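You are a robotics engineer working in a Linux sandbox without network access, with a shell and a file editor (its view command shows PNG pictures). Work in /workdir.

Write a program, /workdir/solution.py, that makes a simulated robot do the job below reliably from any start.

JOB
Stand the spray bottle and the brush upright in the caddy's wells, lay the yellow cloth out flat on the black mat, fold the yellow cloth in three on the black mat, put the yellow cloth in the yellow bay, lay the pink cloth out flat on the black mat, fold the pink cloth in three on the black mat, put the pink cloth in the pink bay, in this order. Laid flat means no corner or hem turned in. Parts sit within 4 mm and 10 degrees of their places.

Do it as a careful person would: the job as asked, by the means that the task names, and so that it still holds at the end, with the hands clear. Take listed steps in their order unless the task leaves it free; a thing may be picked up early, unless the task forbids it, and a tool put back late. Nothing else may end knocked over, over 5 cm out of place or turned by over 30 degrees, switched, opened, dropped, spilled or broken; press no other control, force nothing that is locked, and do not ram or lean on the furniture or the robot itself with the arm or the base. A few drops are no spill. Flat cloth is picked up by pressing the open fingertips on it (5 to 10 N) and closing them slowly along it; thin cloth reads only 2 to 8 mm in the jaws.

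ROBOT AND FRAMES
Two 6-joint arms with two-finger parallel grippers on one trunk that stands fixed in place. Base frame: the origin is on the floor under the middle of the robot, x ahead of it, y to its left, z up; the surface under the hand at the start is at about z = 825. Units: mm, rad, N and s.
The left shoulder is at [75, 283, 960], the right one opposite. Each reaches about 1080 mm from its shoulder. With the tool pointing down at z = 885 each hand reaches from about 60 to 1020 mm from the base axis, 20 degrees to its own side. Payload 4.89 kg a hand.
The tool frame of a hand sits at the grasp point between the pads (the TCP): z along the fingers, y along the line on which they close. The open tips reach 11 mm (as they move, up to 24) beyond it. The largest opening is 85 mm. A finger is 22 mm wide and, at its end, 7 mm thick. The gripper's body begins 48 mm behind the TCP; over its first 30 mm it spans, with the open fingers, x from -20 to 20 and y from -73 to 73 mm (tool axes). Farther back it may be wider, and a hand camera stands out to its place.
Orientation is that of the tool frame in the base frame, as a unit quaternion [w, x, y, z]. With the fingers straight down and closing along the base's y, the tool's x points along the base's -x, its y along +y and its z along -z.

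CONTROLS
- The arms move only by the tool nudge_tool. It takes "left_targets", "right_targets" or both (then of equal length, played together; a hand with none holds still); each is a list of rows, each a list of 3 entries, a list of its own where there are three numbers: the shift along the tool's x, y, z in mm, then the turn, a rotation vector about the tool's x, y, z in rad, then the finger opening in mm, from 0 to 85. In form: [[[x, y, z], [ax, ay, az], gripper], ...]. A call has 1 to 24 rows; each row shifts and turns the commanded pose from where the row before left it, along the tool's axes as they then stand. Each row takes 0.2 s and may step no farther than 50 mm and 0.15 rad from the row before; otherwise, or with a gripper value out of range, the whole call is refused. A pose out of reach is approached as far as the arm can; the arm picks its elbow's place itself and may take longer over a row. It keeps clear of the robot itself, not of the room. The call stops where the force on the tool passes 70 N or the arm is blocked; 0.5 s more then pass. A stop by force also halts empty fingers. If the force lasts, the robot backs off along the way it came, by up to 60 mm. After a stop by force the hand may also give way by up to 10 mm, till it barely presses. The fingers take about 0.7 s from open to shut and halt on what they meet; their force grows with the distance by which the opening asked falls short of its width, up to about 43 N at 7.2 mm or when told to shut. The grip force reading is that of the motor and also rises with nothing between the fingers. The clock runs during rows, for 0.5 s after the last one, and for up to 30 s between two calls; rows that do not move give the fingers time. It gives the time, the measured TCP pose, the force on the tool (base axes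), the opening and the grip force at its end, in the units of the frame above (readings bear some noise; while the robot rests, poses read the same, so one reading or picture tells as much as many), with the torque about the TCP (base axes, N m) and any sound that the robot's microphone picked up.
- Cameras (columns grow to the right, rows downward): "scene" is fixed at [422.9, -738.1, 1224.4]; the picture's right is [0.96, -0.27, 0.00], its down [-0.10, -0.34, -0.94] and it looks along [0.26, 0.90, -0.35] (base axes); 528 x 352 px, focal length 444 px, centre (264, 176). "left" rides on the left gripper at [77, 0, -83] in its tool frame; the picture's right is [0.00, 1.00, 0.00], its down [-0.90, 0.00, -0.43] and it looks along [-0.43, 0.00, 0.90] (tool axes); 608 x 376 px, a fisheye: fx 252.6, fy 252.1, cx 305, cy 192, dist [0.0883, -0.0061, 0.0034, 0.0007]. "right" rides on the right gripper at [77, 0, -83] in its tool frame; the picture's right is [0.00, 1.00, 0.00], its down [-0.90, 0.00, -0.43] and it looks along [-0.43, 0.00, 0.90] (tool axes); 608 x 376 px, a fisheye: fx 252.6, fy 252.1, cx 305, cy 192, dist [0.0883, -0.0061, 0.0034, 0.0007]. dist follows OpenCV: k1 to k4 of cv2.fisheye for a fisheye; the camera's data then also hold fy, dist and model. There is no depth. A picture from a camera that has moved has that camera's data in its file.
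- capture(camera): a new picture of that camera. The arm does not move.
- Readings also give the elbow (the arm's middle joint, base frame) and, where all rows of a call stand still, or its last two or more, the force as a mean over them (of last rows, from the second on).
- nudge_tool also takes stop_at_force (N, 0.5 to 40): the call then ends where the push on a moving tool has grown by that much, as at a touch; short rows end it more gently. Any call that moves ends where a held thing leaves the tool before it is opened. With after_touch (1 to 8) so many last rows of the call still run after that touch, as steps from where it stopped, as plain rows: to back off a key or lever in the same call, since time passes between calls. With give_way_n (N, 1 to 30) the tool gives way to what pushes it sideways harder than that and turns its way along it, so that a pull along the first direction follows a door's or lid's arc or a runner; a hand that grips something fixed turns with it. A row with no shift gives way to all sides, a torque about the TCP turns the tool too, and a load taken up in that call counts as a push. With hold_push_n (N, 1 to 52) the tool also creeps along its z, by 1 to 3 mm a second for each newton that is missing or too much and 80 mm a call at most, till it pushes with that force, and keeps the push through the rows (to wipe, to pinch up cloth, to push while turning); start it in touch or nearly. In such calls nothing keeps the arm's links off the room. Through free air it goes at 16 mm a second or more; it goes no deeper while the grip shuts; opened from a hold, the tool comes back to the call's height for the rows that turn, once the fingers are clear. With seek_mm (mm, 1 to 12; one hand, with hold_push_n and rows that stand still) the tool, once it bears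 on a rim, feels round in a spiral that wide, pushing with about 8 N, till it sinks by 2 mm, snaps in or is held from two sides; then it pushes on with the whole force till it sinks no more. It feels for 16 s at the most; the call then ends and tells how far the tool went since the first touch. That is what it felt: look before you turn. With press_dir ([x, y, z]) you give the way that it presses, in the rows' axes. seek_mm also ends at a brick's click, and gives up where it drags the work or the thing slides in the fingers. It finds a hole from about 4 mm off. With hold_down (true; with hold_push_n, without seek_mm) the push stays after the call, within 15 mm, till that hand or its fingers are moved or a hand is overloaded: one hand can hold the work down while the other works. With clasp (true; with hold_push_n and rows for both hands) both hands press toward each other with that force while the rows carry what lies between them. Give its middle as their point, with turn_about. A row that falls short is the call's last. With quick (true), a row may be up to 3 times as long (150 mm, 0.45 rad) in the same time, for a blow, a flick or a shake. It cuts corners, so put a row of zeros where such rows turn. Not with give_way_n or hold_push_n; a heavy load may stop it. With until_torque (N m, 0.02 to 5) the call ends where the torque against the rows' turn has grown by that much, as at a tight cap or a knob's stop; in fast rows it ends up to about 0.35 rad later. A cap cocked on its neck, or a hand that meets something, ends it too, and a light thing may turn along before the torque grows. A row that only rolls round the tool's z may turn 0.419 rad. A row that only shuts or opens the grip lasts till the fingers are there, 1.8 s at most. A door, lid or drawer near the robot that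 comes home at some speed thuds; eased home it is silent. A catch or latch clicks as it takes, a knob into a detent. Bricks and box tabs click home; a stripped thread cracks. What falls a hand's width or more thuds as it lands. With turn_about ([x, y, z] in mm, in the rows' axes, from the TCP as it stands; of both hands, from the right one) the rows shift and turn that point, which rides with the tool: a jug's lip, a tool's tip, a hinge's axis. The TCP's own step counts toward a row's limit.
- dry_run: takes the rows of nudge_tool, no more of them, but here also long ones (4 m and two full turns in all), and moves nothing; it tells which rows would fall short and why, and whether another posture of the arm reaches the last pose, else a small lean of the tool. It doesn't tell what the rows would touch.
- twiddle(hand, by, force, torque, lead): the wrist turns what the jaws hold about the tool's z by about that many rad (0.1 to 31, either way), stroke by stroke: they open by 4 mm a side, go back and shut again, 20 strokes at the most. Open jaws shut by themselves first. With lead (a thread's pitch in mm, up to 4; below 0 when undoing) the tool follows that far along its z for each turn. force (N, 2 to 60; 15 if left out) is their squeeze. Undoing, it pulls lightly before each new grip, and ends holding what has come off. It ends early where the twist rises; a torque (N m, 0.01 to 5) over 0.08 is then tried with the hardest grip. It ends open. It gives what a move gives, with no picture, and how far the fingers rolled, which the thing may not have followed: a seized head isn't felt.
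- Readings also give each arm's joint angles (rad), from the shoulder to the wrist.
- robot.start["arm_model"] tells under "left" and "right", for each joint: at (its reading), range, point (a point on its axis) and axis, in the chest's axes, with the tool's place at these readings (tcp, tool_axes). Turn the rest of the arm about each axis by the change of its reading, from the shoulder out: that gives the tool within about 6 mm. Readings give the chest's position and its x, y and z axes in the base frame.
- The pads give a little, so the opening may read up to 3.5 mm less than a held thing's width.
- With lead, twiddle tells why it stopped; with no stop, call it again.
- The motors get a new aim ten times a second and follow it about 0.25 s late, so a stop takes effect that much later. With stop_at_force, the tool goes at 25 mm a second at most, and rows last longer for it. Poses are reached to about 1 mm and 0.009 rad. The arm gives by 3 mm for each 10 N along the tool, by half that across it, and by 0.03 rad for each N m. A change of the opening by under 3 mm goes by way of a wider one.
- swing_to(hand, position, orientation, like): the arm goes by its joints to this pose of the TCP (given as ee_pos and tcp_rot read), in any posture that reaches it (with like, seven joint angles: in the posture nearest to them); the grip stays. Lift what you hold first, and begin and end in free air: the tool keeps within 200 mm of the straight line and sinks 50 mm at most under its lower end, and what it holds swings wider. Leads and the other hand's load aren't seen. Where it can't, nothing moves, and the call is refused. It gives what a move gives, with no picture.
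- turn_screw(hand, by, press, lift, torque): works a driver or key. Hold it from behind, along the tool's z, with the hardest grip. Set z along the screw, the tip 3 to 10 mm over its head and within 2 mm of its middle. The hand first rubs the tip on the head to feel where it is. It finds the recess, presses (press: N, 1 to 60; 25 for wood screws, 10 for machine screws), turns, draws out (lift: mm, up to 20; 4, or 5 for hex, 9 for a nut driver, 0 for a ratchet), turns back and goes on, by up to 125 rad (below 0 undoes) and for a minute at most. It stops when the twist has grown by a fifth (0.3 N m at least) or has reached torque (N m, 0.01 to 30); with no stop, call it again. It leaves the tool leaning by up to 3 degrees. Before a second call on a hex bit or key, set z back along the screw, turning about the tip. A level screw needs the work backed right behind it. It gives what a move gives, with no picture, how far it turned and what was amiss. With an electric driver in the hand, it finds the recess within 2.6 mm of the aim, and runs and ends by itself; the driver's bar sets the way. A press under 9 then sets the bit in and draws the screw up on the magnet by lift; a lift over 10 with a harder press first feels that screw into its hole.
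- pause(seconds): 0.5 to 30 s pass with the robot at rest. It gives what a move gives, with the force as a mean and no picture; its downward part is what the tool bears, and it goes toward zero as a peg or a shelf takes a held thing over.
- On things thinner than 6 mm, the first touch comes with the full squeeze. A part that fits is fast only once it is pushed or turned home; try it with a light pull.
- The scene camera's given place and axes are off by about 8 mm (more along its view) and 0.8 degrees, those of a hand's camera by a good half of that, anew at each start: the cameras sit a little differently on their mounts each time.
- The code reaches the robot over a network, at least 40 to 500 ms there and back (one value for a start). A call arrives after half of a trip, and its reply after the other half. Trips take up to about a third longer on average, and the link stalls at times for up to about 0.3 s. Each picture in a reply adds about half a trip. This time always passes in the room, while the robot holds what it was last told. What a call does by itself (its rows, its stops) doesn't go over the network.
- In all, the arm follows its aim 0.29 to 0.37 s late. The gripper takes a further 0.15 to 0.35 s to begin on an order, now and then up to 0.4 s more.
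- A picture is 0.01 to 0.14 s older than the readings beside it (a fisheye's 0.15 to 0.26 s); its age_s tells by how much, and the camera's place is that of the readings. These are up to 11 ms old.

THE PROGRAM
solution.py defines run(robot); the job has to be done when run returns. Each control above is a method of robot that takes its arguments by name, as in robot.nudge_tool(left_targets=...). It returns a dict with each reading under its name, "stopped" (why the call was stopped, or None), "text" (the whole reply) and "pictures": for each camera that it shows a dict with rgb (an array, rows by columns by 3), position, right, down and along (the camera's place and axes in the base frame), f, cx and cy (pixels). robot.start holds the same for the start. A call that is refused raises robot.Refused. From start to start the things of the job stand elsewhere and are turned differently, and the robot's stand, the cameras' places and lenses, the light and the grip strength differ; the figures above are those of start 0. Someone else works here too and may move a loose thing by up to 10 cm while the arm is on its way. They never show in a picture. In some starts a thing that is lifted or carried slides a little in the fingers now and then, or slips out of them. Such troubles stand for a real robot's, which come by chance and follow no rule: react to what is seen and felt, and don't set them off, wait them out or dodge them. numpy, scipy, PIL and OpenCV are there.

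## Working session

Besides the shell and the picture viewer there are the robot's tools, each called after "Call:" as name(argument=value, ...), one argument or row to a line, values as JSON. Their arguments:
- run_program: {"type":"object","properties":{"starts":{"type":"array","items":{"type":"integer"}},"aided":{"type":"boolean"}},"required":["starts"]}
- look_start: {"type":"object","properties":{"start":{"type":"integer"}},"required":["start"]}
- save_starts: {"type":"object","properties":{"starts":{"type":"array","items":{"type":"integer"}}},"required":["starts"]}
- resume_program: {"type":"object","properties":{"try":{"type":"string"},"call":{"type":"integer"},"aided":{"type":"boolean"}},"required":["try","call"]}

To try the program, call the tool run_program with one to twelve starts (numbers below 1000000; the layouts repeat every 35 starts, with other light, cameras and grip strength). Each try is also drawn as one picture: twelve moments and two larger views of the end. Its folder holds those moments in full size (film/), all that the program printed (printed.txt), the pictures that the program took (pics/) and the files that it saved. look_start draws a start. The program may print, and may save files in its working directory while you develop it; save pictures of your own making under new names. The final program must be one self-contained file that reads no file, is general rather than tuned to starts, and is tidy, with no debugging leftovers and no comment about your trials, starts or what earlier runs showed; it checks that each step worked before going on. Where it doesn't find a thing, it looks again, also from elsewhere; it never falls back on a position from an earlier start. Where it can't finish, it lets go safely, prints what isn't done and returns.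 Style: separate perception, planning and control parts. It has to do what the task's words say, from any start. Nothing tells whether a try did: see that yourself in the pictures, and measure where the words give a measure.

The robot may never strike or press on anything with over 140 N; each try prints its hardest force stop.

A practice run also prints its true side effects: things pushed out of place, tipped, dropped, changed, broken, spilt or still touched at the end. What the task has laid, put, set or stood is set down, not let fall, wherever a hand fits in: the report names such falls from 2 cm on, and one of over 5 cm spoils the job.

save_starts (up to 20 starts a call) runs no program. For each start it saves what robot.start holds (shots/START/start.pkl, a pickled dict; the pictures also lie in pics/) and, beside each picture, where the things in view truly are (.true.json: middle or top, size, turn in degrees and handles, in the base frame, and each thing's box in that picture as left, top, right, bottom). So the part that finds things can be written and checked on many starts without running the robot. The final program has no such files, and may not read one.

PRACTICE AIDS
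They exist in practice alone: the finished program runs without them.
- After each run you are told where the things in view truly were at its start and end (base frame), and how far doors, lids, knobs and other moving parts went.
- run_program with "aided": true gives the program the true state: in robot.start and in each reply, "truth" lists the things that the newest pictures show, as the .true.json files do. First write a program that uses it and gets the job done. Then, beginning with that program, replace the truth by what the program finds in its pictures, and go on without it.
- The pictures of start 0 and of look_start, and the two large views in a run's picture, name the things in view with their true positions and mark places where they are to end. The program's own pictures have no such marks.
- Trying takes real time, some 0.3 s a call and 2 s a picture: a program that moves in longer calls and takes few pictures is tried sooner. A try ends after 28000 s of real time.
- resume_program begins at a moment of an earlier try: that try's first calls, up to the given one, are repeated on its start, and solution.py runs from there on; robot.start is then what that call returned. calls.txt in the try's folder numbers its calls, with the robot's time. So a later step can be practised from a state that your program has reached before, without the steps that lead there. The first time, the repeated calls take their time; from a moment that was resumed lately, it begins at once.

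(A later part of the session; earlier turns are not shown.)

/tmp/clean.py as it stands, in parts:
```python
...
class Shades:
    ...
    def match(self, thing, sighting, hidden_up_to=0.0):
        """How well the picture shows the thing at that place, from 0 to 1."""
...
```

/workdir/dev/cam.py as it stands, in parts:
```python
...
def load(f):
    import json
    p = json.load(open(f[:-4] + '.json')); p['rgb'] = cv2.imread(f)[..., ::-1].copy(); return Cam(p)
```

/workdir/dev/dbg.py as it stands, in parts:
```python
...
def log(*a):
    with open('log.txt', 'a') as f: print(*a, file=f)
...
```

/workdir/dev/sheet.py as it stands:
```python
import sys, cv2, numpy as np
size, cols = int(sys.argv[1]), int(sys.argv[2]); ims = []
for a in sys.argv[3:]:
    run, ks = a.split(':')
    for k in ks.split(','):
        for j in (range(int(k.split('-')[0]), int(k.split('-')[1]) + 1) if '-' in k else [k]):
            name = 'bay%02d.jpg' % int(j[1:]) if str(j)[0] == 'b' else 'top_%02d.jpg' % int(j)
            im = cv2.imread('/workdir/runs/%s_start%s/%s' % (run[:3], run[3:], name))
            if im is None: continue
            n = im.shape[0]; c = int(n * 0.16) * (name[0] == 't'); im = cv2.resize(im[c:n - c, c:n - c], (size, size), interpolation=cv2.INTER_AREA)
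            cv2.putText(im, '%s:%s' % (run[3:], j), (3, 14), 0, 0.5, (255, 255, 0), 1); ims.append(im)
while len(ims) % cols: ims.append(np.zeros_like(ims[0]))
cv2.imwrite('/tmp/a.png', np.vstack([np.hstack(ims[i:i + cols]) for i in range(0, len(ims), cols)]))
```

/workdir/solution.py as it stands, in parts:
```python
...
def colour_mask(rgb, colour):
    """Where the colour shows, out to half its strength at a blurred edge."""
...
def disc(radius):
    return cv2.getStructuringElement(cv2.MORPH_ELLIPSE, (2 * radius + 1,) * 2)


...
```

View /tmp/a.png

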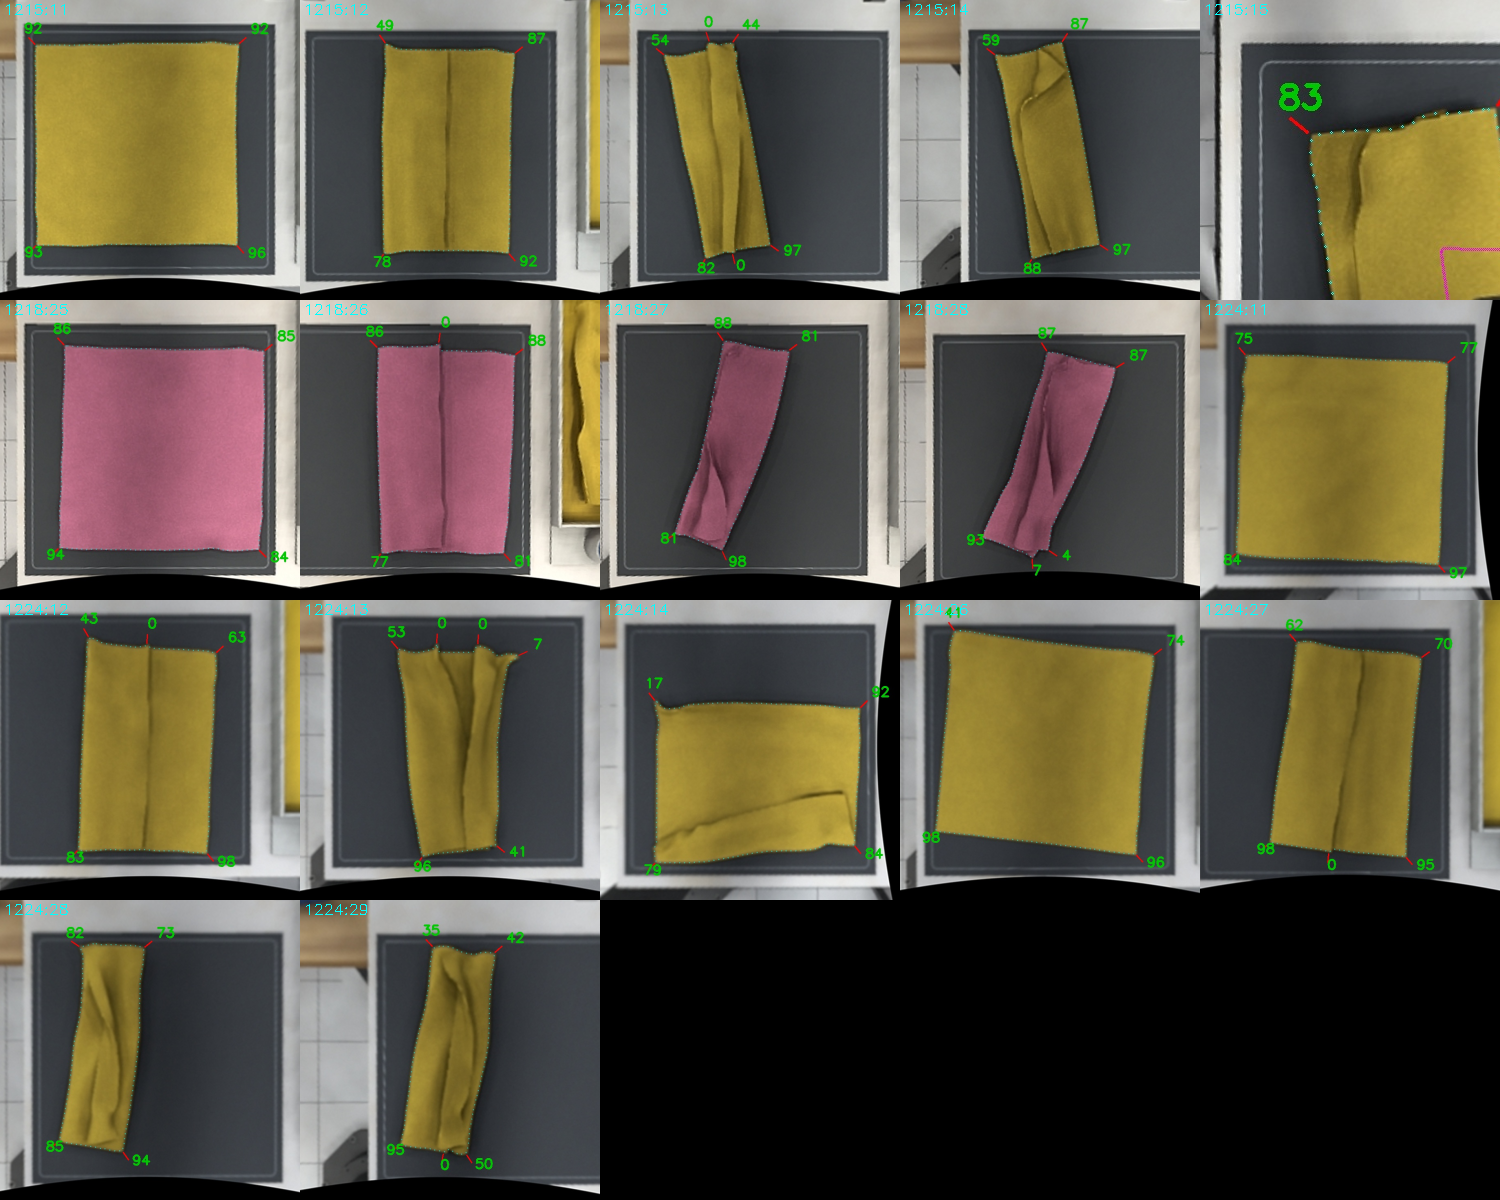

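```bash
cd /workdir; cat > dev/drag.py <<'E'
import glob,re,sys,numpy as np
rows=[]
for d in sorted(sum((glob.glob('/workdir/runs/%s_*'%r) for r in sys.argv[1:]),[])):
    L=open(d+'/log.txt').read().split('\n'); prev=None;k=0
    F=[l.split() for l in open(d+'/follow.txt')]
    for l in L:
        if l.startswith('view'): n=int(l.split()[1])
        m=re.match(r'(BOX|FOLDED) \[(.*?)\] \[(.*?)\] (\S+) (\S+)',l)
        if l.startswith(' flipped'): t=float(l.split()[2]); ws=re.findall(r' w([\d.]+)',l)
        if l.startswith('FLAT'): k=0
        if m:
            c=np.array(m[2].split(),float); s=np.array(m[3].split(),float); a=np.radians(float(m[4]))
            if m[1]=='FOLDED':
                k+=1; side=1 if k==1 else -1
                e=lambda c,s,a,v:c[0]+side*s[0]/2/np.cos(a)-np.tan(a)*(v-c[1])
                sh=[side*(e(c,s,a,v)-e(*prev,v)) for v in (105,-105)]
                rows.append((k,d[14:17]+d[-4:]+':%d'%n,prev[1][0],s[0],float(m[5]),sh,t,ws))
            prev=(c,s,a)
for k in (1,2):
    R=[r for r in rows if r[0]==k]; S=np.array([r[5] for r in R])
    print(k,len(R),np.percentile(S[:,0],[10,25,50,75,90]).round(),np.percentile(S[:,1],[10,25,50,75,90]).round())
    for r in R:
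        if max(np.abs(r[5]))>8 or r[4]>11: print('  ',r[1],'w %d->%d m%.0f'%r[2:5],np.round(r[5]),r[6],r[7])
import pickle; pickle.dump(rows,open('/tmp/drag.pk','wb'))
E
python3 dev/drag.py 019 020 021 022 023 024 025
```

```text
1 177 [-9. -7. -5. -3. -1.] [-9. -7. -6. -3.  1.]
   0191120:27 w 246->169 m11 [ 0. -2.] 518.0 ['1.6', '1.9']
   0191123:35 w 248->155 m3 [ -7. -14.] 744.4 ['2.6', '2.5']
   0191129:33 w 244->157 m8 [-6. -9.] 663.7 ['2.1', '2.4']
   0191131:11 w 246->164 m11 [-1. -8.] 255.5 ['2.2', '2.4']
   0191133:13 w 244->166 m4 [-3. -8.] 254.3 ['2.2', '3.3']
   0191133:30 w 248->168 m5 [-8. -4.] 580.5 ['1.8', '2.9']
   0191142:38 w 248->166 m5 [-7. -8.] 589.5 ['2.4', '2.3']
   0201157:17 w 249->162 m13 [-6. 12.] 791.5 ['3.4', '2.7']
   0201157:23 w 247->162 m16 [-11.  15.] 882.4 ['2.8', '2.6']
   0201159:21 w 247->164 m5 [-9. -4.] 529.0 ['2.9', '2.6']
   0201161:96 w 248->155 m4 [-4. -9.] 1964.1 ['2.4', '2.7']
   0201163:17 w 248->163 m12 [-11.  -2.] 543.2 ['3.1', '2.7']
   0201164:27 w 248->154 m5 [ 2. 61.] 746.7 ['2.5', '2.5']
   0201164:33 w 247->162 m5 [-9. -7.] 835.4 ['2.5', '2.5']
   0201165:20 w 248->164 m4 [-9. -7.] 767.8 ['2.6', '2.3']
   0211168:10 w 248->162 m3 [-6. -8.] 303.9 ['2.4', '2.5']
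   0211169:23 w 247->167 m4 [ -6. -10.] 626.8 ['2.4', '2.7']
   0211171:10 w 249->149 m15 [-6. 24.] 244.2 ['2.2', '2.9']
   0211172:12 w 247->160 m6 [-2. -9.] 267.2 ['2.7', '2.6']
   0211173:12 w 249->164 m7 [-8. -8.] 283.0 ['2.9', '2.6']
   0211173:20 w 249->169 m14 [-4. -1.] 498.5 ['1.6', '2.6']
   0211174:11 w 247->169 m4 [-17.  -6.] 260.8 ['2.0', '2.6']
   0211175:12 w 247->170 m14 [-7. 11.] 281.7 ['1.0', '2.9']
   0211176:15 w 246->154 m4 [  3. -11.] 282.4 ['2.9', '2.6']
   0211178:26 w 247->159 m6 [-14.  -9.] 595.8 ['2.4', '2.4']
   0221179:25 w 247->145 m16 [31. 42.] 593.2 ['2.2', '1.9']
   0221179:29 w 245->168 m5 [-8. -6.] 664.4 ['2.5', '2.3']
   0221181:12 w 250->153 m4 [54. 38.] 284.9 ['2.6', '2.5']
   0221181:21 w 246->155 m4 [ -8. -11.] 441.8 ['2.3', '2.1']
   0221182:16 w 245->165 m7 [-9. -2.] 386.1 ['2.6', '2.6']
   0221185:12 w 249->156 m10 [-6. 40.] 252.7 ['2.4', '2.1']
   0221185:22 w 246->149 m7 [37. -7.] 498.1 ['1.9', '2.5']
   0221185:34 w 248->163 m5 [ -6. -11.] 716.9 ['2.3', '2.6']
   0221186:17 w 248->166 m6 [ -8. -10.] 343.0 ['2.5', '2.8']
   0231191:24 w 247->162 m5 [-9. -5.] 541.0 ['2.5', '2.1']
   0231191:50 w 248->158 m9 [ -7. -10.] 1107.0 ['2.7', '2.5']
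   0231194:35 w 245->166 m8 [-10. -10.] 648.3 ['2.5', '2.8']
   0231197:16 w 244->159 m9 [24. -6.] 360.0 ['3.0', '3.0']
   0231198:46 w 245->151 m25 [-12.  17.] 1170.9 ['2.5', '2.6']
   0231199:37 w 246->159 m11 [-17.  10.] 779.9 ['3.0', '2.7']
   0231200:32 w 248->159 m6 [-12.  -9.] 627.9 ['3.1', '2.9']
   0231201:10 w 247->166 m8 [-7. -8.] 265.1 ['2.4', '2.4']
   0231201:23 w 247->156 m7 [-10. -13.] 599.2 ['2.6', '2.8']
   0231202:20 w 248->157 m5 [-11. -11.] 480.2 ['3.0', '2.7']
   0241206:64 w 245->164 m33 [14. -8.] 1322.6 ['3.6', '1.7']
   0241207:37 w 245->119 m10 [ 7. 10.] 884.8 ['2.2', '2.2']
   0241207:45 w 248->154 m11 [-12.  33.] 1048.1 ['2.8', '2.3']
   0241208:43 w 248->159 m5 [ -9. -10.] 1134.6 ['3.7', '2.6']
   0241209:42 w 241->155 m26 [-33.  -2.] 882.8 ['2.4', '3.5']
   0241214:20 w 247->158 m15 [ 37. -10.] 459.3 ['2.8', '2.4']
   0241214:37 w 247->167 m11 [-7. -9.] 840.0 ['2.6', '2.6']
   0251215:12 w 246->156 m5 [ -7. -11.] 274.4 ['2.9', '2.4']
   0251216:21 w 248->160 m6 [-6. -8.] 515.4 ['2.4', '2.9']
   0251217:16 w 248->156 m4 [-2. -9.] 392.5 ['2.8', '2.3']
   0251218:18 w 247->168 m3 [ -2. -10.] 397.9 ['2.5', '1.8']
   0251219:11 w 245->165 m4 [-9. -8.] 296.3 ['2.8', '2.5']
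   0251219:20 w 247->157 m6 [-12. -13.] 552.2 ['2.2', '3.1']
   0251220:11 w 248->169 m6 [-10.  -3.] 273.1 ['2.3', '2.5']
   0251220:25 w 244->156 m5 [ -9. -10.] 570.3 ['2.3', '2.1']
   0251223:22 w 244->169 m15 [ 7. -8.] 542.8 ['2.5', '2.7']
   0251223:27 w 246->159 m9 [  3. -12.] 637.4 ['2.5', '2.8']
   0251224:12 w 249->159 m7 [-8. -8.] 280.5 ['2.6', '2.8']
   0251225:21 w 248->156 m5 [-14. -15.] 549.0 ['2.5', '2.7']
2 163 [-7. -5. -3. -1. 12.] [-7. -5. -3. -0.  7.]
   0191123:38 w 155->87 m6 [-8. -9.] 778.3 ['2.5', '2.2']
   0191129:35 w 157->91 m10 [18.  7.] 700.6 ['2.7', '2.4']
   0191131:24 w 169->87 m6 [12.  1.] 555.4 ['2.4', '2.3']
   0201157:25 w 162->82 m6 [-8. 19.] 909.9 ['2.8', '3.0']
   0211168:11 w 162->79 m8 [ -5. -13.] 333.4 ['2.8', '2.4']
   0211170:28 w 158->70 m5 [53. 13.] 642.6 ['3.2', '3.2']
   0211170:54 w 166->86 m20 [ 3. -1.] 1222.7 ['2.0', '2.3']
   0211172:13 w 160->88 m7 [49.  7.] 293.7 ['2.5', '2.4']
   0211177:22 w 165->90 m3 [-4.  9.] 523.0 ['1.9', '2.2']
   0211178:27 w 159->87 m3 [52. -1.] 622.8 ['2.7', '2.4']
   0221180:51 w 168->81 m7 [ -5. -10.] 1167.7 ['2.9', '2.0']
   0221181:22 w 155->85 m4 [-9. -4.] 468.1 ['2.9', '2.3']
   0221181:31 w 171->91 m4 [ 7. 11.] 696.0 ['2.4', '3.0']
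   0221182:17 w 165->82 m5 [-7. -9.] 412.2 ['2.7', '2.4']
   0221183:40 w 162->79 m12 [ 52. -14.] 771.6 ['2.2', '2.8']
   0221185:13 w 156->84 m9 [59. 41.] 276.1 ['2.8', '2.5']
   0221187:35 w 157->86 m12 [-7. 47.] 850.6 ['2.2', '2.3']
   0221190:44 w 163->88 m10 [25.  1.] 997.5 ['3.1', '2.5']
   0231191:60 w 169->81 m4 [-9. -4.] 1343.8 ['2.6', '2.5']
   0231193:14 w 166->81 m4 [-9. -9.] 342.2 ['2.4', '3.0']
   0231195:27 w 168->82 m5 [-8. -3.] 625.6 ['2.4', '3.2']
   0231199:38 w 159->85 m11 [54.  2.] 812.8 ['2.3', '2.5']
   0231200:33 w 159->71 m7 [50.  2.] 655.1 ['2.6', '2.8']
   0231201:24 w 156->84 m5 [-5. -9.] 626.0 ['2.2', '2.8']
   0241204:24 w 166->83 m12 [-5.  5.] 518.4 ['3.0', '2.5']
   0241204:31 w 169->80 m7 [47. -8.] 638.9 ['2.8', '2.9']
   0241207:46 w 154->93 m7 [-10.  33.] 1073.1 ['2.2', '2.5']
   0241207:56 w 171->81 m4 [-3. 16.] 1307.7 ['2.6', '2.8']
   0241208:17 w 166->87 m7 [ -4. -11.] 420.0 ['3.2', '2.3']
   0241214:21 w 158->87 m8 [27. 23.] 484.6 ['2.7', '2.2']
   0251215:13 w 156->84 m4 [58. 16.] 302.0 ['2.5', '2.3']
   0251216:22 w 160->88 m6 [ 2. 36.] 540.2 ['2.7', '2.9']
   0251217:17 w 156->82 m4 [-22.  -9.] 418.0 ['3.0', '2.6']
   0251218:27 w 166->78 m14 [-7. 48.] 635.3 ['2.4', '2.7']
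   0251219:12 w 165->88 m10 [-1. -9.] 324.9 ['2.5', '2.4']
   0251219:21 w 157->88 m16 [-9. 42.] 580.3 ['2.6', '2.8']
   0251219:32 w 168->84 m10 [17. -2.] 845.6 ['2.4', '2.3']
   0251223:28 w 159->91 m6 [9. 0.] 665.6 ['2.8', '2.8']
   0251224:13 w 159->113 m27 [20. -0.] 307.2 ['2.4', '3.0']
   0251224:28 w 162->78 m6 [49. 52.] 650.7 ['1.9', '2.7']
   0251225:22 w 156->91 m5 [31. 16.] 577.5 ['3.0', '2.9']
```

```bash
cd /workdir; python3 - <<'E'
import pickle,numpy as np
rows=pickle.load(open('/tmp/drag.pk','rb'))
R=[r for r in rows if r[0]==2]
for lo,hi in ((140,158),(158,163),(163,166),(166,168),(168,180)):
    S=[r for r in R if lo<r[2]<=hi]; print(lo,hi,len(S),sum(max(r[5])>15 for r in S),sum(max(r[5])>40 for r in S),np.round(np.mean([r[3] for r in S]),1))
R=[r for r in rows if r[0]==1]
print(np.histogram([r[3] for r in R],np.arange(146,176,2)))
for run in ('019','020','021','022','023','024','025'):
    print(run,[int(r[3]) for r in R if r[1][:3]==run])
    print('   ',[int(r[3]) for r in rows if r[0]==2 and r[1][:3]==run])
E
grep -n "^274.4\|^302.0" -A12 runs/025_start1215/follow.txt | cut -c1-150; ls runs | cut -c1-3 | uniq -c | tr '\n' ' '; ls dev; grep -l "COMB_STEP" dev/*.py
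```

```text
140 158 18 9 5 85.6
158 163 22 10 6 86.2
163 166 31 1 1 85.0
166 168 56 1 0 84.1
168 180 36 2 1 83.5
(array([ 0,  2,  1,  1,  7, 10, 10,  5, 12, 15, 43, 58,  8,  2]), array([146, 148, 150, 152, 154, 156, 158, 160, 162, 164, 166, 168, 170,
       172, 174]))
019 [170, 169, 167, 168, 155, 167, 157, 164, 169, 166, 168, 168, 167, 168, 166, 168, 168, 169]
    [81, 85, 81, 80, 87, 81, 91, 80, 87, 84, 83, 82, 80, 82, 91, 82, 82, 81]
020 [168, 167, 168, 162, 162, 169, 174, 164, 169, 168, 155, 163, 167, 163, 169, 168, 154, 162, 164, 167]
    [82, 82, 82, 82, 83, 90, 83, 81, 83, 89, 81, 82, 81, 84, 81, 81]
021 [169, 167, 162, 167, 169, 167, 169, 158, 166, 149, 167, 161, 160, 169, 164, 169, 169, 165, 170, 167, 154, 172, 167, 165, 165, 159]
    [80, 82, 79, 84, 81, 80, 82, 70, 86, 81, 86, 88, 82, 88, 82, 82, 81, 81, 80, 83, 89, 84, 90, 80, 87]
022 [167, 169, 145, 168, 165, 167, 168, 153, 155, 171, 165, 168, 167, 162, 169, 168, 169, 156, 149, 163, 166, 168, 157, 168, 166, 170, 167, 163, 171]
    [81, 81, 81, 89, 88, 81, 85, 91, 82, 85, 89, 79, 86, 84, 81, 84, 88, 85, 82, 86, 82, 84, 82, 92, 88, 82]
023 [162, 168, 158, 169, 166, 167, 161, 168, 169, 166, 167, 168, 170, 168, 168, 170, 159, 168, 166, 164, 151, 166, 166, 159, 167, 159, 169, 166, 156, 169, 157]
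    [91, 81, 84, 81, 81, 80, 86, 84, 80, 89, 90, 82, 85, 86, 84, 84, 90, 90, 81, 89, 81, 80, 85, 89, 71, 81, 87, 84, 82, 89]
024 [168, 166, 169, 167, 167, 165, 164, 161, 123, 119, 154, 171, 166, 169, 159, 165, 155, 168, 166, 166, 167, 168, 168, 158, 167]
    [87, 83, 80, 82, 84, 86, 88, 93, 81, 87, 82, 85, 90, 92, 82, 91, 80, 83, 81, 87, 84]
025 [156, 165, 168, 160, 156, 169, 168, 166, 169, 165, 157, 168, 169, 156, 167, 162, 166, 168, 169, 169, 159, 159, 162, 167, 167, 156, 168, 169]
    [84, 89, 91, 88, 82, 82, 81, 78, 88, 88, 88, 84, 91, 89, 90, 89, 90, 86, 85, 91, 113, 78, 92, 90, 91, 93, 93]
136:274.4 left err [-0.2 -0.3 -0.8] askew 0.004 laststep 8 F [-0.1 -0.2  0.7] {} False
137:274.4 right err [ 0.1 -0.8 -1. ] askew 0.004 laststep 7 F [-0.2 -0.6  1.4] {} False
138-276.2 left err [-0.2 -0.3 -0.8] askew 0.004 laststep 0 F [-0.2 -0.6 -0.7] {} False
139-276.2 right err [ 0.2 -0.9 -1.4] askew 0.004 laststep 0 F [-0.5  0.6 -0.3] {} False
140-277.4 left err [-0.1  0.4 -1.7] askew 0.003 laststep 22 F [ 0.   0.5 -0.1] {} False
141-277.4 right err [-0.9  0.2  0.9] askew 0.004 laststep 22 F [ 0.2 -0.1 -0.7] {} False
142-279.1 left err [-0.1 -0.7  0.9] askew 0.003 laststep -1 F [ 0.4 -0.2  0.7] {} False
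143-279.1 right err [-0.3  0.4  0.3] askew 0.005 laststep -1 F [-0.5  0.1 -1.1] {} False
144-280.3 left err [ 0.4 -0.9  1.1] askew 0.003 laststep 17 F [ 0.2 -0.4 -0.6] {} False
145-280.3 right err [-0.1  0.3  0.4] askew 0.002 laststep 17 F [-0.5  0.   0.4] {} False
146-283.8 left err [ 0.5 -1.1 -2.4] askew 0.003 laststep 0 F [-0.5  0.7  3.4] {'hold_push_n': 3.0} False
147-283.8 right err [ 0.4  0.2 -2.5] askew 0.002 laststep 0 F [-0.9 -0.3  3. ] {'hold_push_n': 3.0} False
148-285.0 left err [ 0.8  0.  -0.4] askew 0.002 laststep 22 F [ 0.4 -0.8 -0.2] {} False
149-285.0 right err [ 0.  -0.1  0. ] askew 0.006 laststep 22 F [-0.2  0.3  0.7] {} False
--
160:302.0 left err [-0.1 -0.1  0.4] askew 0.003 laststep 12 F [-0.1 -1.1  0.6] {} False
161:302.0 right err [-0.2  0.5 -0.4] askew 0.005 laststep 11 F [0.4 0.  0. ] {} False
162-303.9 left err [-0.8  0.3  0.6] askew 0.003 laststep 0 F [ 0.1 -0.6  0.1] {} False
163-303.9 right err [ 0.5  0.6 -0.3] askew 0.002 laststep 0 F [-1.1 -0.4  1. ] {} False
164-305.1 left err [-0.8  0.2  1.7] askew 0.003 laststep 22 F [-0.1 -0.8  0.3] {} False
165-305.1 right err [-0.5  0.5  0.4] askew 0.002 laststep 22 F [-0.2 -0.3 -0.4] {} False
166-306.7 left err [-0.6 -0.3 -0.5] askew 0.003 laststep -1 F [-0.4  0.1 -0.1] {} False
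167-306.7 right err [ 0.2  0.8 -0.3] askew 0.002 laststep -1 F [ 0.3  0.5 -0.2] {} False
168-308.0 left err [ 0.5  0.  -0.2] askew 0.002 laststep 16 F [ 0.3 -1.1  1.2] {} False
169-308.0 right err [-0.6  0.2 -0.4] askew 0.003 laststep 16 F [-0.6 -0.2  0.7] {} False
170-311.4 left err [-0.3  0.7 -4.1] askew 0.009 laststep 0 F [0.4 0.  2.2] {'hold_push_n': 3.0} False
171-311.4 right err [ 0.1  0.8 -4.8] askew 0.002 laststep 0 F [ 0.5 -1.1  3.1] {'hold_push_n': 3.0} False
172-312.6 left err [-0.2  0.1 -0.8] askew 0.004 laststep 22 F [0.2 0.4 0.4] {} False
173-312.6 right err [-0.9 -0.1 -0.5] askew 0.005 laststep 22 F [-0.4  0.3 -0.8] {} False
      1 003       1 004       1 005       3 006       6 007       4 008       4 009       6 010       1 011       4 012       6 013      12 014      12 015      12 016      12 017      12 018      12 019      12 020      12 021      12 022      12 023      12 024      12 025       5 tmp a.png
acts.py
after.py
b.png
b.sh
bay_019.pkl
baydata.py
bayratio.py
bays.py
build.sh
cam.py
corners.py
creases.py
dbg.py
drag.py
e0.py
e1.py
e10.py
e11.py
e12.py
e13.py
e14.py
e15.py
e16.py
e17.py
e18.py
e2.py
e3.py
e4.py
e5.py
e6.py
e7.py
e8.py
e9.py
ears.py
ed.py
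fake.py
firsts.py
flaps.py
land.py
lanes.py
lg.sh
lib0.py
lib1.py
load.py
logs.sh
m_left0.png
m_left1.png
m_left2.png
m_right0.png
m_right1.png
m_right2.png
m_scene0.png
m_scene1.png
m_scene2.png
mont.py
pick.py
pinchstat.py
scoop2.py
scoops.py
seq.py
sheet.py
short.sh
smooth.py
sn.py
snaps.py
strip.py
summ.py
summ.txt
summ2.py
t1.py
t2.py
t3.py
t4.py
t5.py
t6.py
top_01.jpg
top_a.png
top_b.png
top_c.png
tops.py
tucks.py
v.png
x1.py
x2.py
x3.py
x4.py
x5.py
dev/e14.py
```

```bash
cd /workdir; cat dev/e14.py | head -40; cat > dev/ends.py <<'E'
exec(open('/workdir/solution.py').read())
import glob,re,sys,pickle
rows=pickle.load(open('/tmp/drag.pk','rb')); out=[]
for r in rows:
    if r[0]!=1 or r[1][:3]<'021': continue
    d='/workdir/runs/%s_start%s'%(r[1][:3],r[1][3:7]); n=int(r[1].split(':')[1])
    im=cv2.imread(d+'/top_%02d.jpg'%n)[...,::-1].copy()
    c=im[500:580,500:580].reshape(-1,3).mean(0); colour='yellow' if c[1]>c[2]+20 else 'pink'
    mask=cv2.morphologyEx(colour_mask(im,colour).astype(np.uint8),cv2.MORPH_OPEN,disc(3))
    k,lab=cv2.connectedComponents(mask); m=lab==lab[540,540]
    ys=np.flatnonzero(m.sum(1)>200)
    if len(ys)<100: continue
    w=[m[y].sum()/2 for y in (ys[0]+40,(ys[0]+ys[-1])//2,ys[-1]-40)]
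    out.append((r[1],w,r[5]))
W=np.array([o[1] for o in out]); print(np.corrcoef(W[:,0],W[:,2])[0,1])
print(np.histogram2d(W[:,0],W[:,2],[[140,158,163,180]]*2)[0])
print(' '.join('%s %s;'%(o[0],np.int32(o[1])) for o in out if min(o[1])<163))
E
python3 dev/ends.py
```

```text
def DEBUG_enough(J, box):
    t = J.hands.reading['t'] - J.t0
    if t > 330 and not box.spread(): raise Failed('time')
    return t > 230 and box.spread()
def DEBUG_lenient(J): return True
def run(robot):
    global VAR, PEEK, COMB_STEP
    robot = DEBUG_watch(robot); VAR = variant(robot)
    H = Hands(robot)
    try:
        S = Scene(H); J = ThingsJob(S)
        for thing in THINGS:
            J.stand_in_well(thing); say(H, 'DONE ' + thing.name)
        for k, colour in enumerate(DYES):
            if H.reading['t'] > 520: break
            PEEK = True; COMB_STEP = (2.0, 0.7)[(VAR + k) % 2]
            log('CLOTH', colour, COMB_STEP); J = ClothJob(S, colour); J.t0 = H.reading['t']
            for _ in range(2):
                box = J.lay_flat(); say(H, 'FLAT %s' % box.flat())
                box = J.fold_in_three(box)
                if box: break
            else: raise Failed('fold')
            J.put_away(box); say(H, 'DONE ' + colour)
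    except Failed as e: log('FAILED', e)
    say(H, 'end')
0.4912029793297584
[[13.  8.  6.]
 [10.  3. 12.]
 [ 7. 14. 59.]]
0211167:12 [168 168 162]; 0211168:10 [162 163 161]; 0211170:27 [156 158 151]; 0211170:53 [167 163 153]; 0211171:10 [152 148 132]; 0211171:50 [158 159 156]; 0211172:12 [152 159 162]; 0211173:12 [165 165 161]; 0211173:20 [166 167 152]; 0211174:38 [165 162 161]; 0211175:12 [179 168 150]; 0211176:15 [152 153 155]; 0211177:21 [162 163 157]; 0211178:15 [159 166 163]; 0211178:26 [154 157 156]; 0221179:25 [150 138 121]; 0221180:24 [164 163 161]; 0221180:44 [169 166 161]; 0221181:12 [148 154 151]; 0221181:21 [150 152 158]; 0221183:12 [162 166 167]; 0221183:39 [157 160 157]; 0221185:12 [156 159 150]; 0221185:22 [147 147 151]; 0221185:34 [161 162 156]; 0221186:17 [160 165 163]; 0221187:34 [153 157 160]; 0221190:11 [168 166 159]; 0221190:43 [153 160 163]; 0231191:24 [154 162 161]; 0231191:50 [159 157 154]; 0231193:39 [162 157 149]; 0231194:35 [158 164 156]; 0231195:16 [168 166 158]; 0231196:13 [162 166 164]; 0231196:41 [169 169 159]; 0231197:16 [153 157 164]; 0231198:12 [166 166 162]; 0231198:32 [162 163 161]; 0231198:46 [162 147 122]; 0231198:50 [165 164 160]; 0231199:37 [167 158 152]; 0231200:32 [157 160 159]; 0231201:10 [160 165 165]; 0231201:23 [157 153 150]; 0231202:20 [156 158 151]; 0241203:18 [158 169 168]; 0241204:23 [165 164 162]; 0241204:30 [170 169 157]; 0241206:23 [162 164 163]; 0241206:64 [193 163 156]; 0241207:18 [161 159 155]; 0241207:32 [117 123 124]; 0241207:37 [106 116 121]; 0241207:45 [157 159 151]; 0241208:16 [164 165 161]; 0241208:43 [158 156 154]; 0241209:17 [158 164 165]; 0241209:42 [112 154 166]; 0241210:31 [164 165 155]; 0241214:20 [143 158 159]; 0241214:37 [153 166 167]; 0251215:12 [156 155 152]; 0251216:21 [158 159 152]; 0251217:16 [153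 156 158]; 0251218:26 [165 163 152]; 0251218:67 [166 168 162]; 0251219:11 [162 165 164]; 0251219:20 [156 158 154]; 0251220:11 [166 168 161]; 0251220:25 [158 154 151]; 0251221:12 [161 167 168]; 0251221:27 [160 162 160]; 0251222:12 [161 166 165]; 0251223:22 [153 168 167]; 0251223:27 [146 155 164]; 0251224:12 [157 157 158]; 0251224:27 [154 158 165]; 0251225:11 [162 166 167]; 0251225:21 [152 155 152];
```

```bash
cd /workdir; grep -l "PEEK = True" runs/*/solution.py | cut -c6-8 | uniq -c; grep -n "PEEK" runs/018_*/solution.py | head -5; for r in 017 018; do for d in runs/${r}_*; do echo -n "$d: "; grep -h "CLOTH\|PEEK\|FOLDED\|^view" $d/log.txt | awk '/^view/{n=$2;next}{print "#" n, $0}' | sed -E 's/TRUE.*//; s/ +/ /g; s/\[[^]]*\] \[ ?([0-9]+)[^]]*\]/w\1/' | cut -c1-32| tr '\n' ';'; echo; done; done
```

```text
     12 019
runs/017_start1051: # CLOTH yellow;#12 FOLDED w165 10.2 7.2 True;
runs/017_start1052: # CLOTH yellow;#24 FOLDED w167 -0.8 6.8 True;#26 FOLDED w90 -0.7 3.7 True;#27 CLOTH pink;#35 FOLDED w169 -0.2 3.7 True;#37 FOLDED w92 -0.7 8.5 True;
runs/017_start1053: # CLOTH yellow;#11 FOLDED w170 -1.1 5.9 True;#13 FOLDED w82 -3.2 8.4 True;#14 CLOTH pink;#40 FOLDED w170 -8.5 11.2 False;#41 FOLDED w78 0.2 20.7 False;
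runs/017_start1055: # CLOTH yellow;#12 FOLDED w169 -3.3 4.1 True;#13 FOLDED w83 7.5 8.5 True;
runs/017_start1059: # CLOTH yellow;#10 FOLDED w168 -8.1 13.6 False;#11 FOLDED w79 -15.3 4.5 True;#11 CLOTH pink;#21 FOLDED w155 -8.9 4.5 True;#22 FOLDED w85 -12.9 7.2 True;
runs/017_start1061: # CLOTH yellow;#12 FOLDED w158 1.4 6.2 True;#13 FOLDED w93 0.0 8.8 True;#13 CLOTH pink;#29 FOLDED w167 -11.6 11.5 False;
runs/017_start1063: # CLOTH yellow;#18 FOLDED w168 -1.0 3.7 True;#20 FOLDED w83 -1.5 18.1 False;
runs/017_start1066: # CLOTH yellow;#13 FOLDED w170 -4.2 10.9 True;#14 FOLDED w82 5.5 5.1 True;#14 CLOTH pink;#40 FOLDED w165 12.6 10.8 False;
runs/017_start1069: # CLOTH yellow;#14 FOLDED w164 8.1 10.1 True;#16 FOLDED w80 3.5 9.1 True;#16 CLOTH pink;
runs/017_start1073: # CLOTH yellow;#11 FOLDED w169 -2.4 2.6 True;#12 FOLDED w89 -6.1 13.6 False;#15 CLOTH pink;#25 FOLDED w169 -4.7 4.6 True;#26 FOLDED w86 -4.8 4.9 True;
runs/017_start1078: # CLOTH yellow;#13 FOLDED w170 7.9 12.2 False;#15 FOLDED w74 12.4 13.2 False;#26 FOLDED w168 -1.4 6.7 True;#27 FOLDED w84 5.6 7.0 True;
runs/017_start1083: # CLOTH yellow;#11 FOLDED w166 5.8 8.6 True;#13 FOLDED w89 5.7 5.7 True;#13 CLOTH pink;#20 FOLDED w160 -6.2 8.2 True;#21 FOLDED w84 1.7 7.2 True;
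runs/018_start1089: # CLOTH yellow 0.55;#12 FOLDED w82 3.0 5.4 True ;#13 CLOTH pink 0.8;#26 FOLDED w83 -3.6 4.6 True ;
runs/018_start1093: # CLOTH yellow 0.55;#14 FOLDED w91 9.1 13.5 False ;#16 CLOTH pink 0.8;#28 FOLDED w78 1.8 11.1 False ;
runs/018_start1095: # CLOTH yellow 0.55;#13 FOLDED w189 6.1 10.2 False ;#17 CLOTH pink 0.8;#30 FOLDED w88 7.7 13.8 False ;
runs/018_start1099: # CLOTH yellow 0.55;#14 FOLDED w94 -0.7 4.0 False ;#16 CLOTH pink 0.8;#33 FOLDED w84 3.2 8.9 True ;
runs/018_start1100: # CLOTH yellow 0.8;#10 FOLDED w96 -7.0 4.7 False ;#12 CLOTH pink 0.55;#19 FOLDED w98 -2.4 14.7 False ;
runs/018_start1102: # CLOTH yellow 0.8;#11 FOLDED w90 -0.9 8.3 True ;#13 CLOTH pink 0.55;
runs/018_start1111: # CLOTH yellow 0.55;#11 FOLDED w81 0.3 4.2 True ;#12 CLOTH pink 0.8;#20 FOLDED w89 -3.1 10.6 True ;
runs/018_start1112: # CLOTH yellow 0.8;#11 FOLDED w84 0.3 6.1 True ;#12 CLOTH pink 0.55;#20 FOLDED w81 0.7 6.8 True ;
runs/018_start1114: # CLOTH yellow 0.8;
runs/018_start1115: 
runs/018_start1116: # CLOTH yellow 0.8;#12 FOLDED w81 2.4 7.1 True ;#13 CLOTH pink 0.55;#21 FOLDED w98 -5.6 13.5 False ;
runs/018_start1119: 
```

```bash
cd /workdir; grep -n -B8 -A8 "if PEEK" runs/019_start1120/solution.py | cut -c1-170; for d in runs/019_*; do echo -n "${d:14}: "; grep -h "CLOTH\|PEEK\|FOLDED\|^view" $d/log.txt | awk '/^view/{n=$2;next}{print "#" n, $0}' | sed -E 's/TRUE.*//; s/ +/ /g; s/\[[^]]*\] \[ ?([0-9]+)[^]]*\]/w\1/; s/FOLDED/F/; s/(True|False)//' | cut -c1-22| tr '\n' ';'; echo; done
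```

```text
1951-            pinches = self.planner.pair(rims, HEM_INSET, HEM_OPENING)
1952-            if pinches and not work.pinch(pinches):
1953-                work.pinch({h: p._replace(at=p.at + 6 * across) for h, p in pinches.items() if h not in work.held})
1954-            if len(work.held) < 2:
1955-                work.undo_pinch(list(work.held))
1956-                return None
1957-            places = work.turn_over(box.point((side * (width - box.size[0] / 2), 0)), across, floor)
1958-            self.last_seen = box.point((-side * (box.size[0] - width) / 2, 0))
1959:            if PEEK: DEBUG_folded(self, 'PLAIN', Box(self.survey()))
1960-            work.comb({h: at - 16 * across for h, at in places.items()}, across, {h: p.yaw for h, p in pinches.items()}, floor)
1961-            box = Box(self.survey())
1962-            DEBUG_folded(self, 'FOLDED', box)
1963-            if not box.folded_to(width) and not DEBUG_lenient(self):
1964-                return None
1965-        return box
1966-
1967-    # Putting away
1120: # CLOTH yellow 2.0;#14 F w170 -3.5 3.3  ;#18 F w81 -5.0 6.8  ;#18 CLOTH pink 0.7;#27 F w169 -1.1 11.4  ;#31 F w85 -0.6 4.5  ;
1121: # CLOTH yellow 0.7;#20 F w167 -3.5 3.8  ;#23 F w81 -4.2 3.8  ;
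1123: # CLOTH yellow 0.7;#18 F w168 -0.2 4.0  ;#20 F w80 0.7 3.8  ;#20 CLOTH pink 2.0;#35 F w155 -2.7 2.9  ;#38 F w87 -2.5 6.3  ;
1126: 
1129: # CLOTH yellow 0.7;#17 F w167 3.0 3.2  ;#19 F w81 4.2 4.5  ;#19 CLOTH pink 2.0;#33 F w157 -1.4 8.4  ;#35 F w91 1.6 9.5  ;
1131: # CLOTH yellow 2.0;#11 F w164 -2.7 11.4  ;#13 F w80 -3.8 5.4  ;#13 CLOTH pink 0.7;#22 F w169 -0.4 4.6  ;#24 F w87 2.7 5.8  ;
1133: # CLOTH yellow 0.7;#13 F w166 -4.7 3.6  ;#17 F w84 -5.0 6.0  ;#17 CLOTH pink 2.0;#30 F w168 -2.0 4.7  ;#34 F w83 -1.2 7.5  ;
1137: 
1140: # CLOTH yellow 2.0;#14 F w168 5.9 4.5  ;#18 F w82 7.4 5.0  ;#18 CLOTH pink 0.7;#28 F w167 3.5 3.5  ;#31 F w80 3.4 5.7  ;
1142: # CLOTH yellow 2.0;#13 F w168 0.9 2.3  ;#17 F w82 0.8 4.0  ;#17 CLOTH pink 0.7;#38 F w166 2.3 4.8  ;#42 F w91 1.8 4.8  ;
1148: # CLOTH yellow 0.7;#25 F w168 4.3 5.8  ;#28 F w82 4.5 3.2  ;
1152: # CLOTH yellow 0.7;#22 F w168 -3.6 5.3  ;#26 F w82 -3.1 4.9  ;#26 CLOTH pink 2.0;#38 F w169 2.5 2.7  ;#42 F w81 3.1 4.4  ;
```

```bash
cd /workdir; for d in runs/019_*; do echo -n "${d:14}: "; grep -h "CLOTH\|PLAIN\|FOLDED\|^view" $d/log.txt | awk '/^view/{n=$2;next}{print "#" n, $0}' | sed -E 's/TRUE.*//; s/ +/ /g; s/\[ ?([-0-9.]+)[^]]*\] \[ ?([0-9]+)[^]]*\]/u\1 w\2/; s/FOLDED/F/; s/PLAIN/P/; s/(True|False)//' | awk '{print $1,$2,$3,$4}'| tr '\n' ';'; echo; done; python3 dev/sheet.py 250 8 0191123:34,35,37,38 0191129:32,33,34,35 0191131:10,11,12,13 0191133:12,13,16,17 0191142:37,38,41,42 0191152:37,38,41,42
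```

```text
1120: # CLOTH yellow 2.0;#12 P u28.4 w170;#14 F u25.9 w170;#16 P u-16.2 w81;#18 F u-14.2 w81;#18 CLOTH pink 0.7;#25 P u37.4 w170;#27 F u33.5 w169;#29 P u-8.4 w84;#31 F u-6.6 w85;
1121: # CLOTH yellow 0.7;#19 P u36. w166;#20 F u34.6 w167;#22 P u-5.8 w81;#23 F u-3.4 w81;
1123: # CLOTH yellow 0.7;#17 P u30.9 w169;#18 F u28.7 w168;#19 P u-13. w80;#20 F u-12.2 w80;#20 CLOTH pink 2.0;#34 P u42.6 w157;#35 F u36.6 w155;#36 P u3.7 w85;#38 F u11.2 w87;
1126: 
1129: # CLOTH yellow 0.7;#16 P u42.1 w168;#17 F u40.9 w167;#18 P u-1.3 w80;#19 F u0.2 w81;#19 CLOTH pink 2.0;#32 P u43.5 w167;#33 F u44. w157;#34 P u2.9 w90;#35 F u-1.6 w91;
1131: # CLOTH yellow 2.0;#10 P u33.3 w167;#11 F u31.9 w164;#12 P u-9.9 w78;#13 F u-8.2 w80;#13 CLOTH pink 0.7;#21 P u35.4 w169;#22 F u33.9 w169;#23 P u-14.3 w85;#24 F u-13.3 w87;
1133: # CLOTH yellow 0.7;#11 P u41.3 w166;#13 F u39.1 w166;#15 P u-0.3 w84;#17 F u2. w84;#17 CLOTH pink 2.0;#28 P u43.1 w169;#30 F u39.6 w168;#32 P u-2.5 w84;#34 F u-3. w83;
1137: 
1140: # CLOTH yellow 2.0;#12 P u36.6 w168;#14 F u33.7 w168;#16 P u-8.3 w80;#18 F u-10.9 w82;#18 CLOTH pink 0.7;#26 P u45. w166;#28 F u43.2 w167;#30 P u4.5 w81;#31 F u7.6 w80;
1142: # CLOTH yellow 2.0;#11 P u38. w169;#13 F u35. w168;#15 P u-5.9 w82;#17 F u-2.7 w82;#17 CLOTH pink 0.7;#36 P u48.1 w167;#38 F u45.4 w166;#40 P u7.8 w89;#42 F u10.3 w91;
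1148: # CLOTH yellow 0.7;#23 P u39.4 w168;#25 F u37. w168;#26 P u-5.7 w81;#28 F u-1.5 w82;
1152: # CLOTH yellow 0.7;#20 P u28.4 w169;#22 F u25. w168;#24 P u-15. w81;#26 F u-13.1 w82;#26 CLOTH pink 2.0;#36 P u26.3 w170;#38 F u23.7 w169;#40 P u-18.9 w81;#42 F u-17.3 w81;
```

View /tmp/a.png

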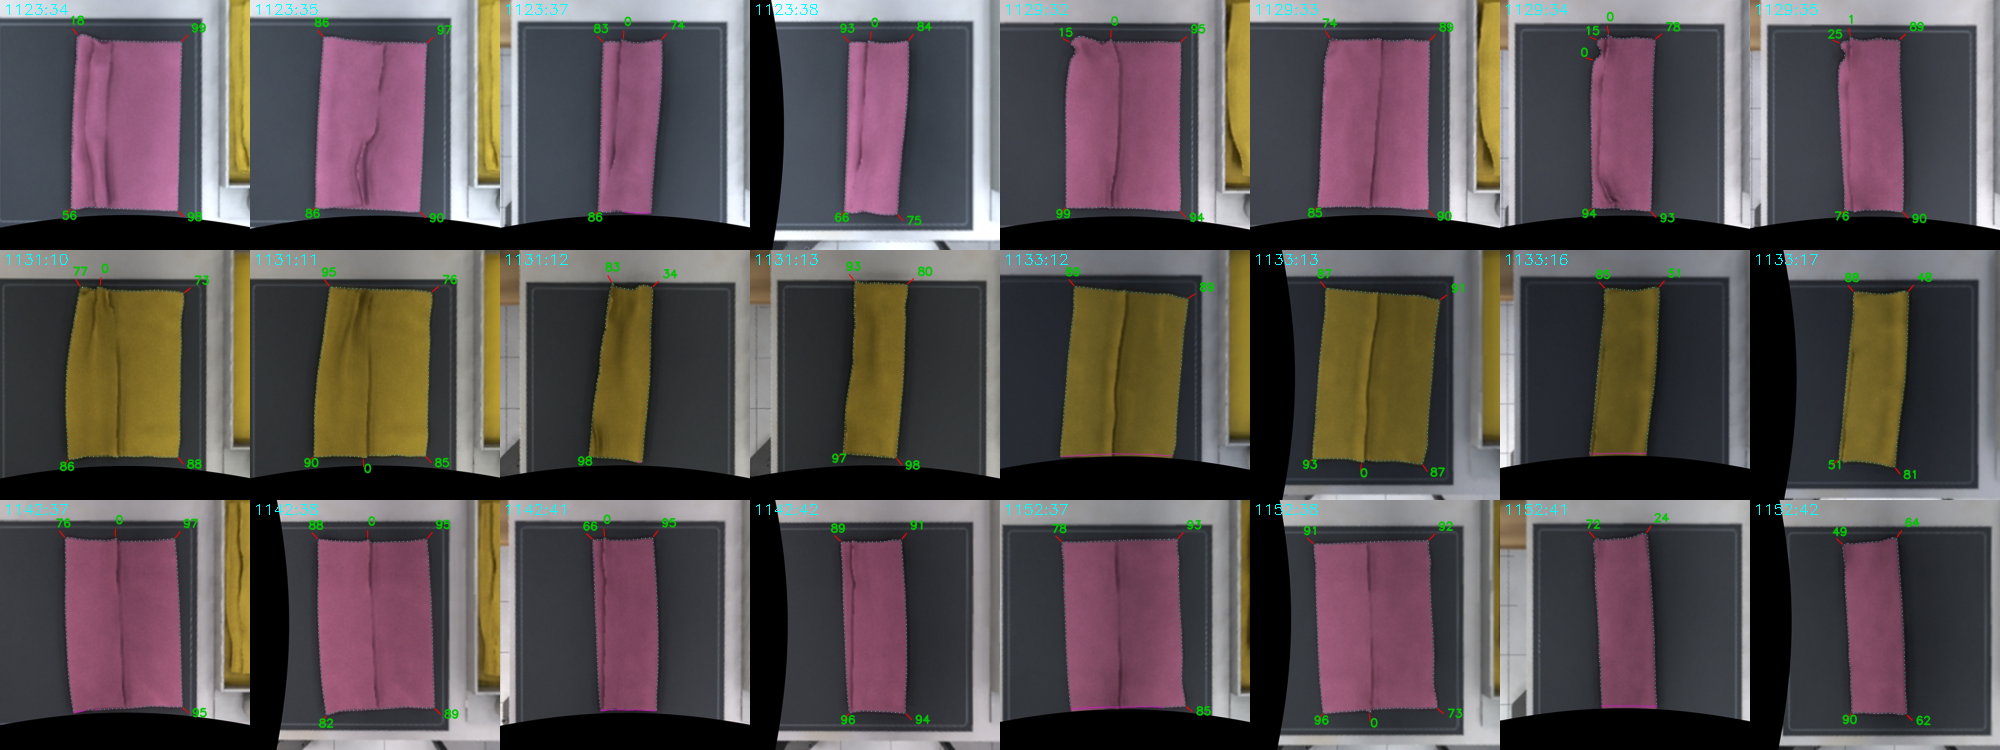

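```bash
cd /workdir; cat >> dev/ends.py <<'E'
R={r[1]:r for r in rows}
E_=np.array([(o[1][i],float(R[o[0]][7][j]),j) for o in out for i,j in ((0,0),(2,1))])
for lo,hi in ((0,2.0),(2.0,2.3),(2.3,2.5),(2.5,2.7),(2.7,3.0),(3.0,9)):
    S=E_[(E_[:,1]>lo)&(E_[:,1]<=hi)]; print(lo,hi,len(S),(S[:,0]<160).mean().round(2),np.median(S[:,0]))
E
python3 dev/ends.py | tail -6; python3 - <<'E'
import glob,re
a=[];b=[]
for d in sorted(glob.glob('/workdir/runs/019_*')):
    k=0
    for l in open(d+'/log.txt'):
        if l.startswith('view'): n=int(l.split()[1])
        if l.startswith('PLAIN'):
            k+=1;(a if k%2 else b).append('019%s:%d'%(d[-4:],n))
open('/tmp/pl','w').write(' '.join(a+b))
E
python3 dev/sheet.py 220 9 $(cat /tmp/pl)
```

```text
0 2.0 18 0.22 166.25
2.0 2.3 64 0.28 164.5
2.3 2.5 77 0.27 164.0
2.5 2.7 50 0.34 163.75
2.7 3.0 58 0.38 163.0
3.0 9 10 0.3 166.5
```

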